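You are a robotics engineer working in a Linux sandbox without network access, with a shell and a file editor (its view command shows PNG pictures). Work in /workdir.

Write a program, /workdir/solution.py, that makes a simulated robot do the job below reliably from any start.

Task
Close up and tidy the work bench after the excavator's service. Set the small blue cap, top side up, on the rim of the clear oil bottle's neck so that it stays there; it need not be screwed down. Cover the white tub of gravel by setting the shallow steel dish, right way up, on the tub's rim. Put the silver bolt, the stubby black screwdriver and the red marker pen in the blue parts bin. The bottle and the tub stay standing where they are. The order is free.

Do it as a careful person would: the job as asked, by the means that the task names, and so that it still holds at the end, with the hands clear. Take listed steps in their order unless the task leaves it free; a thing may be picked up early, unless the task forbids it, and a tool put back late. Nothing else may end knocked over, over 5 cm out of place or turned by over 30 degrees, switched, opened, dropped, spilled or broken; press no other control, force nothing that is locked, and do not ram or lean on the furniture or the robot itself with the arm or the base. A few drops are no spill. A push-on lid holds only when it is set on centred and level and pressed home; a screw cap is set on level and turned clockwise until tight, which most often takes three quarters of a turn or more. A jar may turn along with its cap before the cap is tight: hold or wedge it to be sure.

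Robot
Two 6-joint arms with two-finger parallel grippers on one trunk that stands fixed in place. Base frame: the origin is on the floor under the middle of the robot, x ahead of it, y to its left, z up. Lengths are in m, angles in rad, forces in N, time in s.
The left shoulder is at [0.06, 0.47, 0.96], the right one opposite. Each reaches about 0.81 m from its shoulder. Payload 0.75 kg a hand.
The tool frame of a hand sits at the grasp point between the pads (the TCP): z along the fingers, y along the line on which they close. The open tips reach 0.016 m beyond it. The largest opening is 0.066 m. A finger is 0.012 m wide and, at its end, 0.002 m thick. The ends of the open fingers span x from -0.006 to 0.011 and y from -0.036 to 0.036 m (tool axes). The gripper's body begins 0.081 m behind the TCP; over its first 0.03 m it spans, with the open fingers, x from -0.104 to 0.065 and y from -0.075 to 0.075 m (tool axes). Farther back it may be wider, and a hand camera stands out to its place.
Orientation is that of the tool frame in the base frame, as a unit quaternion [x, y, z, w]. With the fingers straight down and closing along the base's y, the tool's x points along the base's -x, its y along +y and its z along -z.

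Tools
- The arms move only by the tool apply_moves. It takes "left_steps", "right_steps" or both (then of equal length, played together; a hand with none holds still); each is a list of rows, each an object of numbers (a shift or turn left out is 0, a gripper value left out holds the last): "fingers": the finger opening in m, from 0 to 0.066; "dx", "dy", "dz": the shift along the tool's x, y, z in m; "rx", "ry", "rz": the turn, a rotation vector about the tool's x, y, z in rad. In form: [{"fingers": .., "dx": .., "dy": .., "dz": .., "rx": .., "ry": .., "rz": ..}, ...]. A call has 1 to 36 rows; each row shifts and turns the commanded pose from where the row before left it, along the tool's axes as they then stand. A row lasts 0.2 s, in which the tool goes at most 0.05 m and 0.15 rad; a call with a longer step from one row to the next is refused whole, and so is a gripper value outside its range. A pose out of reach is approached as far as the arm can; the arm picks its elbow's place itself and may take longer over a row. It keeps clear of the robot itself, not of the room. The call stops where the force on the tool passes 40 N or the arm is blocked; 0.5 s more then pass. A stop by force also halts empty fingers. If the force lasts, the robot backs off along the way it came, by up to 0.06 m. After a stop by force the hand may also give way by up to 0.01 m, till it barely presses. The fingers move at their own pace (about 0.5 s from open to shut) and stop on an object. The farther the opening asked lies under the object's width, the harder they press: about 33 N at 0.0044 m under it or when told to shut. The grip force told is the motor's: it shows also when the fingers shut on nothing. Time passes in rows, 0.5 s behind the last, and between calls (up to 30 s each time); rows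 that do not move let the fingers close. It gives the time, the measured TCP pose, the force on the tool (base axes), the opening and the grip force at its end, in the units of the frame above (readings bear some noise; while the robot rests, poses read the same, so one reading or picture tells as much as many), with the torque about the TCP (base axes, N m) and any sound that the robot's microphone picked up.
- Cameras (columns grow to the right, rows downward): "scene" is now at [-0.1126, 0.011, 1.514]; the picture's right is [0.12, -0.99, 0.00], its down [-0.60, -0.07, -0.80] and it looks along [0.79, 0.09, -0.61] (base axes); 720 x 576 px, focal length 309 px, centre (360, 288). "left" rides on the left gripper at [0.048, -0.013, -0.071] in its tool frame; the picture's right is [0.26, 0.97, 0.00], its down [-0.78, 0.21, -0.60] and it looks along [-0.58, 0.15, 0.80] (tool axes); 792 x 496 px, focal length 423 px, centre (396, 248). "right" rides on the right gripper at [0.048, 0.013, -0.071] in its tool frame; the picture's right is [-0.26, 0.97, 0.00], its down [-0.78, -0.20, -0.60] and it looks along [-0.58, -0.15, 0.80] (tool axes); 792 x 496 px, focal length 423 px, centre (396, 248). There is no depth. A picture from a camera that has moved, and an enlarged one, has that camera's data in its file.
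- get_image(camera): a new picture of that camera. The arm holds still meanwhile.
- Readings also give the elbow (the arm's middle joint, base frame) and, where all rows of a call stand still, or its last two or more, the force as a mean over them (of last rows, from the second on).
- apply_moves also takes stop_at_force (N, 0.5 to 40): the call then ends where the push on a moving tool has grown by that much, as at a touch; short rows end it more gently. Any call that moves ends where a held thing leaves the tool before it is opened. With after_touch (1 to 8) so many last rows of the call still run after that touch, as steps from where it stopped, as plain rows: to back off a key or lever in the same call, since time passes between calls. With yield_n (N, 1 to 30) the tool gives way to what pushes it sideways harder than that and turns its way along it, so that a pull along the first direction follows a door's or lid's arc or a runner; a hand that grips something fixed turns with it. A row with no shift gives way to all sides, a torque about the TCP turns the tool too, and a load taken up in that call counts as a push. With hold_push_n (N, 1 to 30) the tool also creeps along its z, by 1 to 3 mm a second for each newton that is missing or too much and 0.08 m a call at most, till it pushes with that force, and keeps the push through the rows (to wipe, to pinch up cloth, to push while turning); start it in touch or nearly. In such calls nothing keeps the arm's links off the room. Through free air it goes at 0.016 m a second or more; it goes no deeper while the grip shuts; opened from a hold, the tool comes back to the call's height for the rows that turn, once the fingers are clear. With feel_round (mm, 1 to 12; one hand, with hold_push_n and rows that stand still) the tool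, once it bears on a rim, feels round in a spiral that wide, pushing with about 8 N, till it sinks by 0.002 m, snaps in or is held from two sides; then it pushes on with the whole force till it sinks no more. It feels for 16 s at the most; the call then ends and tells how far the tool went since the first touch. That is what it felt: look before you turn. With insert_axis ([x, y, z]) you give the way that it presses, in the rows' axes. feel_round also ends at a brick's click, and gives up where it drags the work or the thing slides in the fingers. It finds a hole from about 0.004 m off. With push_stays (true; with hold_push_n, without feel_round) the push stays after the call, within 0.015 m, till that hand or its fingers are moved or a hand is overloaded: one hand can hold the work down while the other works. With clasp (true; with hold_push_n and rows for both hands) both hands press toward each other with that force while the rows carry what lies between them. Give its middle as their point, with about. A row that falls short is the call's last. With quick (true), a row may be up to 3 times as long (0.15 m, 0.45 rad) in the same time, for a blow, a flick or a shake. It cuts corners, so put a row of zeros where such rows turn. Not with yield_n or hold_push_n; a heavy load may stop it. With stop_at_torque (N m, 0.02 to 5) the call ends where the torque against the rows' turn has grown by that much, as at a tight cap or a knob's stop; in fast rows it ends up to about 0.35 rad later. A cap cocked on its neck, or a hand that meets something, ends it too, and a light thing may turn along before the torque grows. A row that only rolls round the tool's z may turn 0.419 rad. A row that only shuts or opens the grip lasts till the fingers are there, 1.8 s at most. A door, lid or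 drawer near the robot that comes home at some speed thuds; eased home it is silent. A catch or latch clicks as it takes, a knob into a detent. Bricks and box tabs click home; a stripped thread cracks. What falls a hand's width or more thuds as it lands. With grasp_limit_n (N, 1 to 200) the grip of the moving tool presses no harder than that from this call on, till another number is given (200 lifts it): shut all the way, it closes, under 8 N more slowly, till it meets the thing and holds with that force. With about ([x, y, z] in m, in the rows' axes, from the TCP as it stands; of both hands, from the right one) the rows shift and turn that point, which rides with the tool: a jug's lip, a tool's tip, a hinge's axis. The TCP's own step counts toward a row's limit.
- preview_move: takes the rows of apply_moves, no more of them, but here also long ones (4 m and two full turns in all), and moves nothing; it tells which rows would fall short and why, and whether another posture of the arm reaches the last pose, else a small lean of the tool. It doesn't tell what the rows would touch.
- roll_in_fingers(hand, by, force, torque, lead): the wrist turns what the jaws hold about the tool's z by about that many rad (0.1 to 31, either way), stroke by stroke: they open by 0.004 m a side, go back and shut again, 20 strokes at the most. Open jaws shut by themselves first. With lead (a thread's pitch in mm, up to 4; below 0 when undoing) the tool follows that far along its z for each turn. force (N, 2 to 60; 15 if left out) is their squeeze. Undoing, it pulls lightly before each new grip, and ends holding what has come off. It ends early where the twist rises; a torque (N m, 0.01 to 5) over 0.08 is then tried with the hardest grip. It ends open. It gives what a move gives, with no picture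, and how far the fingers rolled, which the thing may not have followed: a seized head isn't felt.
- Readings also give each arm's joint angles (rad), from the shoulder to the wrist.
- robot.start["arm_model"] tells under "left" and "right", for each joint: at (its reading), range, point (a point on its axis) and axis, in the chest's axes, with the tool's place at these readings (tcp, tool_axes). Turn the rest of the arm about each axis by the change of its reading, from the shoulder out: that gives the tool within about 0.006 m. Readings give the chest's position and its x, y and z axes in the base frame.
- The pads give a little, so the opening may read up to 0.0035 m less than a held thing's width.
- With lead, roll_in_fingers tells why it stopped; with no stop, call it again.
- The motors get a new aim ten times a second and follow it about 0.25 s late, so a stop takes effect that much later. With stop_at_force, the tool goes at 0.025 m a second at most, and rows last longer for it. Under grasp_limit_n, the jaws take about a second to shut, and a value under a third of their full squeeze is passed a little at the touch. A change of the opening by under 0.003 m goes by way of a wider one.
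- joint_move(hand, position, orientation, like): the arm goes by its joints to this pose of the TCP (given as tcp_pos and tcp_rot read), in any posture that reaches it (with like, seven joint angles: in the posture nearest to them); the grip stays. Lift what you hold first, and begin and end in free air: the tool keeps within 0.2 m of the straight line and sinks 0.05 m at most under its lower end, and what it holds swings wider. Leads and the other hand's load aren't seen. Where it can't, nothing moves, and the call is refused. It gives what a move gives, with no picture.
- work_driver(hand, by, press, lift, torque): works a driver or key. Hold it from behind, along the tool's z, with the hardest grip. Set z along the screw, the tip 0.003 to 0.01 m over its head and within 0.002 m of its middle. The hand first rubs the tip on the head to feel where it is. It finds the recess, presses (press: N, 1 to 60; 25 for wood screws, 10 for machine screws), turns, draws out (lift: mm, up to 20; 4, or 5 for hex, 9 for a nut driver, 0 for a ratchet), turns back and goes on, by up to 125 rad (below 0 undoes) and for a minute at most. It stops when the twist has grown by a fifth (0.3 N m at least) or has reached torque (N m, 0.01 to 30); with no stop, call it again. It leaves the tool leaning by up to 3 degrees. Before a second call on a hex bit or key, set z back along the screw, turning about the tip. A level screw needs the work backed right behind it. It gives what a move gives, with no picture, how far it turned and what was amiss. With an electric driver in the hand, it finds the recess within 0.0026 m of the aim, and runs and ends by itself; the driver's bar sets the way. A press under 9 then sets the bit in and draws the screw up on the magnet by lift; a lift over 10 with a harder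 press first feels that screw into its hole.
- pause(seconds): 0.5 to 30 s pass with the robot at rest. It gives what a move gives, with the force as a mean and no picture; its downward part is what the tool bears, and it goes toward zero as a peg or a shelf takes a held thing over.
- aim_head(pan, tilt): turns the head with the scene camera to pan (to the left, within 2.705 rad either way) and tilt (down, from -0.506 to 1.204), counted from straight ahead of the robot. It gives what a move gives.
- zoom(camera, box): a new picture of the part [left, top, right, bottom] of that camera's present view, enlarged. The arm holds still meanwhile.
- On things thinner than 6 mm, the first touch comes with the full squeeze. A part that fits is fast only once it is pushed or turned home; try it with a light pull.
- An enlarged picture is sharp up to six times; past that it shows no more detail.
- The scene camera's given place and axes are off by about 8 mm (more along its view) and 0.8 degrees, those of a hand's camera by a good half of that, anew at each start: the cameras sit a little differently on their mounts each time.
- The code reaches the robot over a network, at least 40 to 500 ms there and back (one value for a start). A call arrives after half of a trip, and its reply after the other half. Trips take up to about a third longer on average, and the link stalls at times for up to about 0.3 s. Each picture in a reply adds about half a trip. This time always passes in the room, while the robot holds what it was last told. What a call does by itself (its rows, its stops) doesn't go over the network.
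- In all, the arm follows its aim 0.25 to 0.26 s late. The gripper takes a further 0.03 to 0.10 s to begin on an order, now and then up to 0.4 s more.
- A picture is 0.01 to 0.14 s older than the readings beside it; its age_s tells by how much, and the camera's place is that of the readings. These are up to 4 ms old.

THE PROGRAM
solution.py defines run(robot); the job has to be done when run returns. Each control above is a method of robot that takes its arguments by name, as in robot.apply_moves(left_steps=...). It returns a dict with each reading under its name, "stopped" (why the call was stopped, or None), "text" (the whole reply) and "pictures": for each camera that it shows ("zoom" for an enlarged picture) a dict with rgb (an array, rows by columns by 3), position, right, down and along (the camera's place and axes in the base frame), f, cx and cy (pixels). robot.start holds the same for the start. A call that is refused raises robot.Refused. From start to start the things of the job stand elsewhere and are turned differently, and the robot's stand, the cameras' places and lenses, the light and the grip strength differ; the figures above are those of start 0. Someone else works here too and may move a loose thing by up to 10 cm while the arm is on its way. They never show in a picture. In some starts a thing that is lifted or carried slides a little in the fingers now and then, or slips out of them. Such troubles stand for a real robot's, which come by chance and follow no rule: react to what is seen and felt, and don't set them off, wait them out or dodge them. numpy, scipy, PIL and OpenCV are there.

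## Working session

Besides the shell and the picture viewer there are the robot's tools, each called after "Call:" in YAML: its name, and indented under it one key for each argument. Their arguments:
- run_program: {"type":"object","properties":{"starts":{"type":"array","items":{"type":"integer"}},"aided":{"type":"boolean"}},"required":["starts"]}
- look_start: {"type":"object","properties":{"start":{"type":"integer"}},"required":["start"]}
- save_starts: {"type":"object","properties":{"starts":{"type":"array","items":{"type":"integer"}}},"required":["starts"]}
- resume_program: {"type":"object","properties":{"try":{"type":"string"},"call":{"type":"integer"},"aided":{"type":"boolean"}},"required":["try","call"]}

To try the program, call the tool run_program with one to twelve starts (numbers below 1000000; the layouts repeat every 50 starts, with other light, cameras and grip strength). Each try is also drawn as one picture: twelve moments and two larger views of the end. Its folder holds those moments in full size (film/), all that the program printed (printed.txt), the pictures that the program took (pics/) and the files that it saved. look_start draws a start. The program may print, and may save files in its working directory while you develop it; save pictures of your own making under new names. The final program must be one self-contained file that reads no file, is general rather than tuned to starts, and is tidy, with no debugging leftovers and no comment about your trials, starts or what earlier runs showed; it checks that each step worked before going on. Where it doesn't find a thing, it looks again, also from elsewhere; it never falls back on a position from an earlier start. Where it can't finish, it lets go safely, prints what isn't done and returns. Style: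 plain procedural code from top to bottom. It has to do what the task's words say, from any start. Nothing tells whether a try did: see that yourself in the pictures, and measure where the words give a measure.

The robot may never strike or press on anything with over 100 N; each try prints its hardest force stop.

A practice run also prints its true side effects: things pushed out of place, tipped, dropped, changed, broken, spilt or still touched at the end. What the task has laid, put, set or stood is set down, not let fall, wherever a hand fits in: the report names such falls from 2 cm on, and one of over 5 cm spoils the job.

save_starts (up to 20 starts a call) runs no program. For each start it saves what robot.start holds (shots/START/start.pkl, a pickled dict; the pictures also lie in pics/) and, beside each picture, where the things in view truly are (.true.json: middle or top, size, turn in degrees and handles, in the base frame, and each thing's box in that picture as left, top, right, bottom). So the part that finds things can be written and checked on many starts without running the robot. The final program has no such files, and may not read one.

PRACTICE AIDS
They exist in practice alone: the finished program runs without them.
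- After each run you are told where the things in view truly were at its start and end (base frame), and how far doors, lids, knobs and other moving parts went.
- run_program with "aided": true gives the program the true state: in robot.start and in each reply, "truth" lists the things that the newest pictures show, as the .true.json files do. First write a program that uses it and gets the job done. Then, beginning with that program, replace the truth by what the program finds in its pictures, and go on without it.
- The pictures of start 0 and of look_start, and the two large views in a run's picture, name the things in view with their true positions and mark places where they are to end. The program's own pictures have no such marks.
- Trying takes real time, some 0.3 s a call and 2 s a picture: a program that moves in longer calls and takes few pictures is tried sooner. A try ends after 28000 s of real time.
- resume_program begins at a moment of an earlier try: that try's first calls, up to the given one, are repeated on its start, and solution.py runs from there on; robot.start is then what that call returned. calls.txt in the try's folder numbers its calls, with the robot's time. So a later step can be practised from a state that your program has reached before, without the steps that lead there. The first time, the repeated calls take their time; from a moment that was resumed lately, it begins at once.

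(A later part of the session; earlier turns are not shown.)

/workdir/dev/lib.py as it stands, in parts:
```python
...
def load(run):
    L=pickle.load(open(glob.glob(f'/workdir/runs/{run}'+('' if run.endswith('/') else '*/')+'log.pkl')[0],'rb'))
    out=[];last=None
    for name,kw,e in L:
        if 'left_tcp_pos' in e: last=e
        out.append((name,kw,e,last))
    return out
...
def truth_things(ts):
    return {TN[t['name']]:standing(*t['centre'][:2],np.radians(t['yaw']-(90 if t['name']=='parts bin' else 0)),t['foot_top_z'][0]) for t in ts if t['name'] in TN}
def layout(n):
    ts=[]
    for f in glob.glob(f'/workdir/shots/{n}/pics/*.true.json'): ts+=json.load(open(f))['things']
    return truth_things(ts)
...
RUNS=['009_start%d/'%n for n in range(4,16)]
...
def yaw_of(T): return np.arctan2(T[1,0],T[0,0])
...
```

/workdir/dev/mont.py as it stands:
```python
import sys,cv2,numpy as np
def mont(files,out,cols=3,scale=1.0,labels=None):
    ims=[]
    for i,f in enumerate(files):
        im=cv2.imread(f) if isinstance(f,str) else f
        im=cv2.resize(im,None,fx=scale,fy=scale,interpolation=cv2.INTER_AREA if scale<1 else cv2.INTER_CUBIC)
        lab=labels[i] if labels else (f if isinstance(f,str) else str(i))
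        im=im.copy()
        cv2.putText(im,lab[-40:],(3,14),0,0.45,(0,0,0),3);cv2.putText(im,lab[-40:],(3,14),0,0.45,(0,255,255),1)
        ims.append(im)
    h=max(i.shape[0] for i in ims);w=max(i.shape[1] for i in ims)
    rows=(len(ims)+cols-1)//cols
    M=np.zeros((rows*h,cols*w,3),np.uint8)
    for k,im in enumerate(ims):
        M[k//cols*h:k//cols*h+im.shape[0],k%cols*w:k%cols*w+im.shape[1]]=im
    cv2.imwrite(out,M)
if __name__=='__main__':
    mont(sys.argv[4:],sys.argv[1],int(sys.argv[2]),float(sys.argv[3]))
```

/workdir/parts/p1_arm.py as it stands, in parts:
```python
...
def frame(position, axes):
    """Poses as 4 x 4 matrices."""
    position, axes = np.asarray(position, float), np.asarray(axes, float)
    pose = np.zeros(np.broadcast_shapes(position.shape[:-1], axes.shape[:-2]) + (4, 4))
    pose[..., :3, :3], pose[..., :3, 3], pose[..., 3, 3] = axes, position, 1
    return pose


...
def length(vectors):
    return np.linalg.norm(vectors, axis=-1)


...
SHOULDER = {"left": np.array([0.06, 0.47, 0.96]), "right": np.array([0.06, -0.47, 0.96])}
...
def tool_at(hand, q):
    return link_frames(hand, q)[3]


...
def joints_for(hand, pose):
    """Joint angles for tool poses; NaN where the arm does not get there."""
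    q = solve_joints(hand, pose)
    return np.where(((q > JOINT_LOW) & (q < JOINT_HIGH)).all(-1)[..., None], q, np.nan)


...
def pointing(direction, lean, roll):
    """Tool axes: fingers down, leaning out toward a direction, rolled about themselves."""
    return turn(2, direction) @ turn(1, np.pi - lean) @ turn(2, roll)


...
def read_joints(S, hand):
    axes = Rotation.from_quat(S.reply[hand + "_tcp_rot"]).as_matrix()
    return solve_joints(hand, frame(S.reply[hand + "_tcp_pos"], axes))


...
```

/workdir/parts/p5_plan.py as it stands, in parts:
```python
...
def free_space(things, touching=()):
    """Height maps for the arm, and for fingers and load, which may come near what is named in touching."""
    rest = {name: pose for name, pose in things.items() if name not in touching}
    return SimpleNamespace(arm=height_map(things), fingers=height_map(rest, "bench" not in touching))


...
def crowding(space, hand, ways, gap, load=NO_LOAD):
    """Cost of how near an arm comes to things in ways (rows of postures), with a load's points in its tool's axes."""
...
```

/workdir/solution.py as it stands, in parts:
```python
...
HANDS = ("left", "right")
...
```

View /workdir/view/m.png

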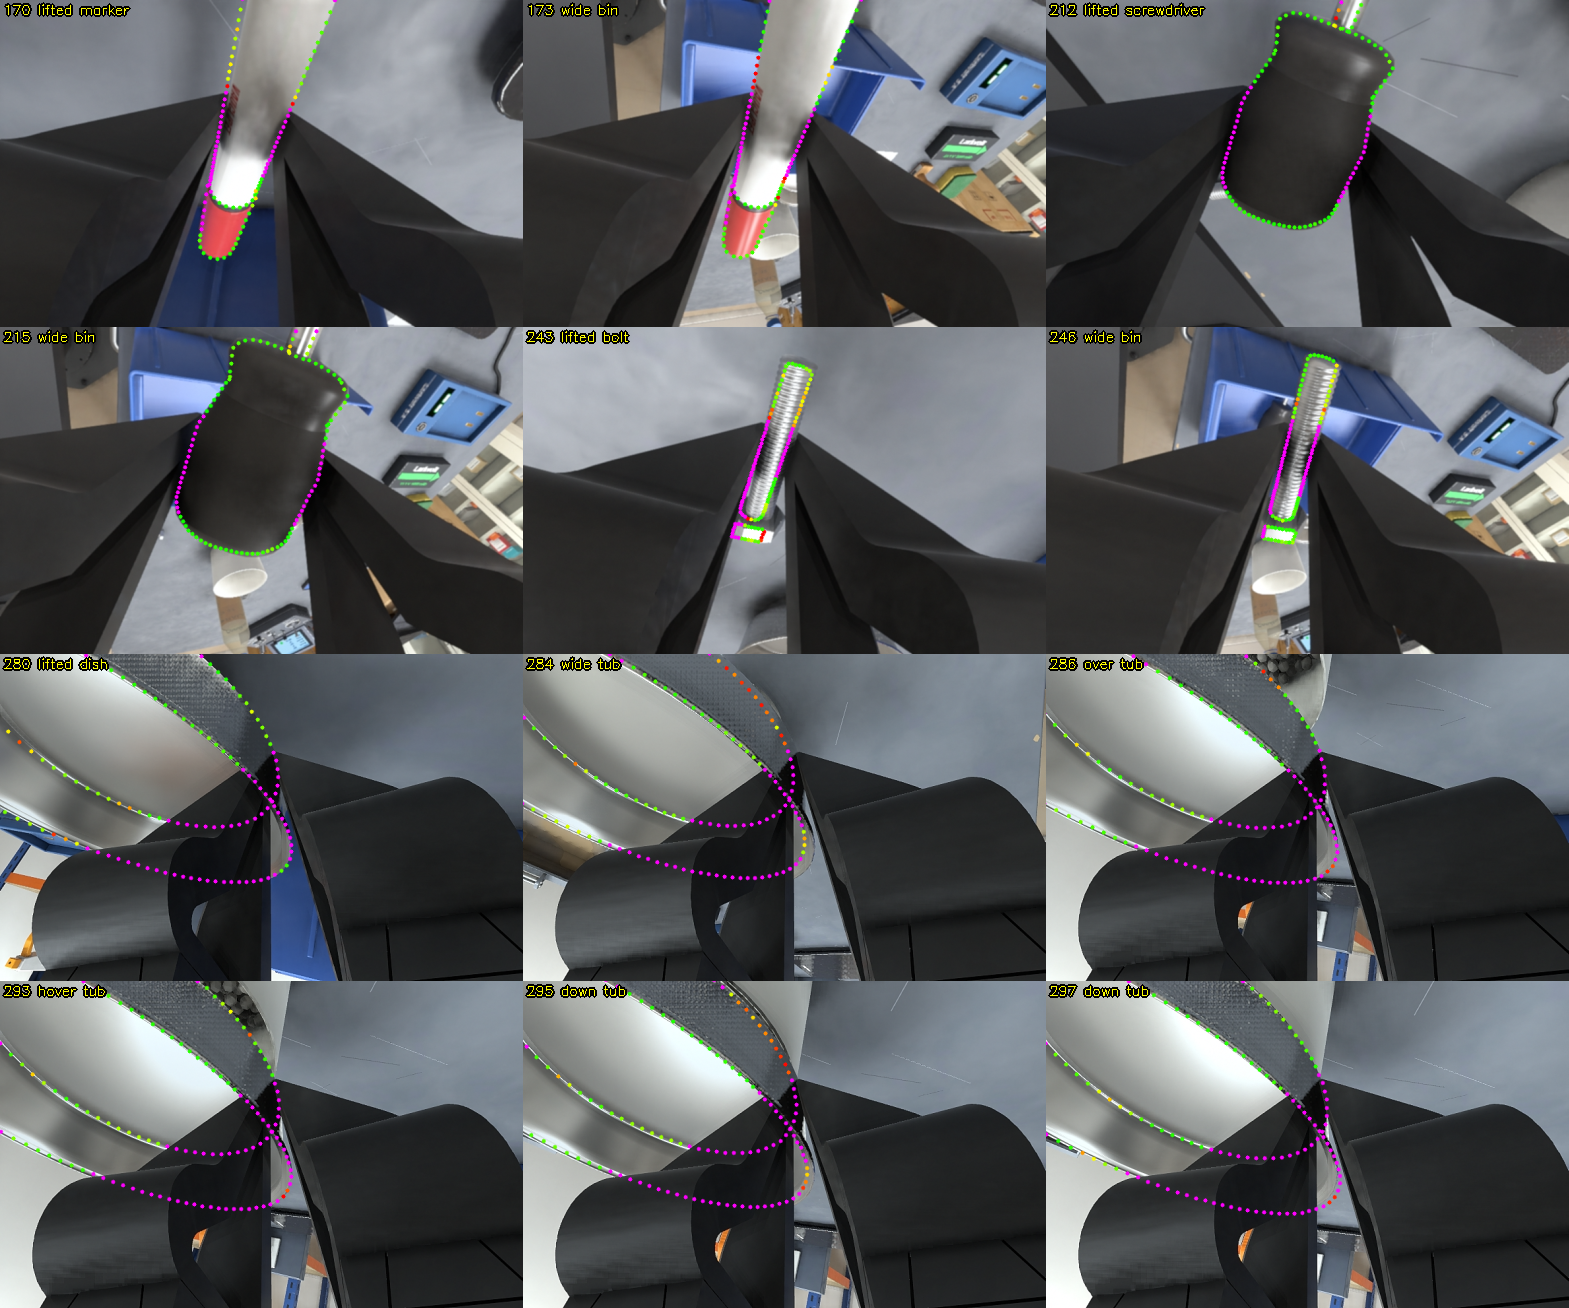

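```bash
cd /workdir && cat dev/t2.py dev/t2.sh dev/plan_all.py; cat > dev/t9.py <<'EOF'
exec(open('/workdir/dev/lib.py').read())
for run in RUNS:
    L=load(run); T={}; prev=None
    for k,(name,kw,e,last) in enumerate(L):
        for n,P in truth_things(e.get('truth') or []).items():
            if n in T and length(P[:2,3]-T[n][:2,3])>0.02:
                print(run,k,name,n,T[n][:3,3],P[:3,3],np.degrees(yaw_of(P)-yaw_of(T[n])).round(),'tcp before',[prev[h+'_tcp_pos'] for h in HANDS],'after',[last[h+'_tcp_pos'] for h in HANDS])
            T[n]=P
        prev=last
EOF
python3 dev/t9.py
```

```text
exec(open('/workdir/dev/lib.py').read())
import time
BIG=('bin','tub','bottle','dish')
part=int(sys.argv[1]); pat=sys.argv[2]; names=sys.argv[3].split(',') if len(sys.argv)>3 else BIG+('marker','screwdriver','bolt','cap')
rows=[]
for r in RUNS[part::2]:
    S,D=dataset(r); k,tag,shot,T=[d for d in D if d[1]=='scene'][0]; draw_map(S); v=sight(S,shot)
    # gauge from big things
    F={n:fit_pose(v,n,T[n],bench_freedom(n)*1.3).pose for n in BIG if n in T}
    A=np.array([T[n][:2,3] for n in F]); B=np.array([F[n][:2,3] for n in F]); M=cv2.estimateAffinePartial2D(A,B,method=cv2.RANSAC,ransacReprojThreshold=1)[0]
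    G=standing(*(B.mean(0)-turn(2,np.arctan2(M[1,0],M[0,0]))[:2,:2]@A.mean(0)),np.arctan2(M[1,0],M[0,0]),0)
    for k,tag,shot,T in D:
        if not re.search(pat,tag): continue
        T={n:G@P for n,P in T.items()}; open_view=sight(S,shot)
        for name in names:
            if tag not in('scene','cal') and not tag.endswith(name): continue
            if name not in T: continue
            t=time.time(); view=open_view if name in BIG else screened(open_view,{n:T[n] for n in T if n!=name})
            fits=[fit_pose(view,name,p,bench_freedom(name)) for p in rough_poses(view,name,bench_places(S,name),6)]
            if name=='bin':
                for f in fits: f.pose=turn_bin_round(view,f.pose)
            for f in fits: f.err=perr(name,f.pose,T[name]); f.ok=np.hypot(*f.err[:2])<8 and abs(f.err[2])<12
            L=fit_pose(view,name,T[name],bench_freedom(name)*0.7)
            rows.append(dict(run=r,k=k,tag=tag,name=name,fits=fits,local=L,T=T[name],time=time.time()-t))
pickle.dump(rows,open(f'/tmp/t2_{part}.pkl','wb'))
cd /workdir; export OMP_NUM_THREADS=1 OPENBLAS_NUM_THREADS=1
python3 dev/t2.py 0 "$@" & python3 dev/t2.py 1 "$@"; wait; python3 dev/t2s.py
exec(open('/workdir/dev/lib.py').read())
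import time
def bare_room(S,p):
    d=np.minimum(p[:,0]-S.edge,0.72-p[:,0])
    for n,T in S.things.items():
        for pr in (PRISMS[n] if n!='bin' else [(0,0,*BIN_HALF,0,0)]): d=np.minimum(d,beside(pr,T,p[:,:2]))
    return d
for n in (range(int(sys.argv[1]),int(sys.argv[2])) if len(sys.argv)==3 else map(int,sys.argv[1:])):
    S=SimpleNamespace(things=layout(n),detours=dict.fromkeys(GOALS,0))
    S.edge=np.clip(min(T[0,3] for T in S.things.values())-0.04,0.26,0.41)
    if len(S.things)<8: print(n,'missing',set(TN.values())-set(S.things))
    for name in GOALS:
      if name not in S.things: continue
      for leg in range(3):
        t0=time.time()
        p=choose_transfer(S,name); goal=p.goal
        out=f'{n:2d} {name:12s} {p.cost:6.1f} {p.hand:5s} {goal:6s} t={time.time()-t0:.1f}'
        if np.isfinite(p.cost):
            P=p.target
            c1=crowding(free_space(S.things,('bench',name)),p.hand,grip_way(p.hand,S.things[name]@p.grip),GRIPS[name].opening)
            c2=crowding(goal_space(S,name,goal),p.hand,goal_way(p.hand,P@p.hold),GRIPS[name].opening,carry(np.linalg.inv(p.hold),surface_points(name)))
            out+=f' crowd {c1:.1f} {c2:.1f} skew {p.numbers[0]:.2f} pitch {p.numbers[2]:.2f} bank {p.numbers[3]:.2f} roll {p.numbers[8]:.2f} tilt {p.numbers[9]:.2f} gap {p.numbers[10]*1000:.0f} fall {fall_height(name,goal,P)*1000:.0f} {P[:2,3]}'
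        print(out,flush=True)
        if p.cost<BLOCKED: S.things[name]=P
        else: del S.things[name]; break
        if goal!='bench': break
        S.detours[name]+=1
009_start5/ 44 apply_moves screwdriver [0.474 0.091 0.9  ] [0.449 0.105 0.9  ] 1.0 tcp before [[0.4068, 0.2012, 1.2062], [0.2947, -0.4678, 1.1856]] after [[0.3892, 0.0478, 0.9632], [0.2946, -0.4679, 1.1855]]
009_start5/ 45 get_image screwdriver [0.449 0.105 0.9  ] [0.424 0.116 0.9  ] -1.0 tcp before [[0.3892, 0.0478, 0.9632], [0.2946, -0.4679, 1.1855]] after [[0.3892, 0.0478, 0.9632], [0.2946, -0.4679, 1.1855]]
009_start9/ 38 apply_moves marker [0.367 0.395 0.9  ] [0.338 0.45  0.9  ] 7.0 tcp before [[0.3606, 0.4313, 1.0122], [0.2936, -0.4687, 1.1883]] after [[0.3642, 0.3748, 0.9638], [0.2931, -0.4687, 1.1882]]
009_start11/ 45 apply_moves bin [0.57  0.219 0.9  ] [0.628 0.205 0.9  ] -1.0 tcp before [[0.4661, 0.2996, 1.1997], [0.2935, -0.4674, 1.186]] after [[0.3758, 0.0273, 1.0081], [0.2933, -0.4674, 1.1862]]
```

```bash
cd /workdir && cat > dev/t9.py <<'EOF'
exec(open('/workdir/dev/lib.py').read())
seen=set()
for f in sorted(glob.glob('shots/*/start.pkl'),key=lambda f:int(f.split('/')[1])):
    e=pickle.load(open(f,'rb')); S=SimpleNamespace(reply=e); n=int(f.split('/')[1])
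    for h in HANDS:
        p=np.array(e[h+'_tcp_pos'])
        if length(p-[0.3,SHOULDER[h][1],1.158])>0.02:
            q=read_joints(S,h); q1=joints_for(h,frame([0.3,SHOULDER[h][1],1.19],pointing(0,0,0)))
            way=q+np.linspace(0,1,20)[:,None]*(q1-q); T=layout(n)
            print(n,h,p,q.round(2),np.array(e[h+'_joint angles']).round(2),'minz',tool_at(h,way)[:,2,3].min().round(3),'crowd',crowding(free_space(T),h,way[None],0.066).round(1))
EOF
python3 dev/t9.py; ls shots | tr '\n' ' '
```

```text
4 left [0.2472 0.1522 1.2118] [-1.04  0.22  0.73 -0.    2.19 -1.04] [1.04 0.22 0.   0.74 0.   2.19 1.04] minz 1.19 crowd [0.]
8 left [0.3003 0.2922 1.213 ] [-0.64 -0.06  1.11  0.    2.1  -0.64] [ 0.64 -0.06  0.    1.11  0.    2.1   0.64] minz 1.19 crowd [0.]
9 right [ 0.2775 -0.2203  1.2127] [0.85 0.06 0.96 0.   2.13 0.85] [0.85 0.06 0.   0.96 0.   2.13 0.85] minz 1.19 crowd [0.]
14 left [0.2895 0.2047 1.2128] [-0.86  0.14  0.85 -0.    2.16 -0.86] [0.86 0.14 0.   0.85 0.   2.16 0.86] minz 1.19 crowd [0.]
15 right [ 0.2968 -0.1948  1.2131] [ 0.86  0.2   0.77 -0.    2.18  0.86] [0.86 0.2  0.   0.77 0.   2.18 0.86] minz 1.19 crowd [0.]
16 left [0.3006 0.1886 1.211 ] [-0.86  0.23  0.73  0.    2.19 -0.86] [0.86 0.23 0.   0.73 0.   2.19 0.86] minz 1.19 crowd [0.]
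17 right [ 0.2482 -0.1506  1.2112] [1.04 0.23 0.73 0.   2.19 1.04] [1.04 0.23 0.   0.73 0.   2.19 1.04] minz 1.19 crowd [0.]
18 left [0.3038 0.2885 1.2133] [-0.64 -0.05  1.09  0.    2.11 -0.64] [ 0.64 -0.04  0.    1.09  0.    2.1   0.64] minz 1.19 crowd [0.]
19 left [0.2487 0.1503 1.2108] [-1.04  0.23  0.73 -0.    2.19 -1.04] [1.04 0.23 0.   0.72 0.   2.19 1.04] minz 1.19 crowd [0.]
23 left [0.2963 0.1949 1.2128] [-0.86  0.2   0.77  0.    2.18 -0.86] [ 0.86  0.2   0.    0.77 -0.    2.18  0.86] minz 1.19 crowd [0.]
26 right [ 0.3037 -0.2883  1.2129] [ 0.64 -0.05  1.09 -0.    2.1   0.64] [ 0.64 -0.04  0.    1.09 -0.    2.1   0.64] minz 1.19 crowd [0.]
31 left [0.293  0.2003 1.2125] [-0.86  0.17  0.82 -0.    2.17 -0.86] [0.86 0.17 0.   0.82 0.   2.17 0.86] minz 1.19 crowd [0.]
34 left [0.297  0.1938 1.2119] [-0.86  0.2   0.77 -0.    2.18 -0.86] [0.86 0.2  0.   0.77 0.   2.18 0.86] minz 1.19 crowd [0.]
38 left [0.3    0.1888 1.2116] [-0.86  0.23  0.73 -0.    2.19 -0.86] [0.86 0.23 0.   0.73 0.   2.19 0.86] minz 1.19 crowd [0.]
0 1 10 11 12 13 14 15 16 17 18 19 2 20 21 22 23 24 25 26 27 28 29 3 30 31 32 33 34 35 36 37 38 39 4 5 6 7 8 9 
```

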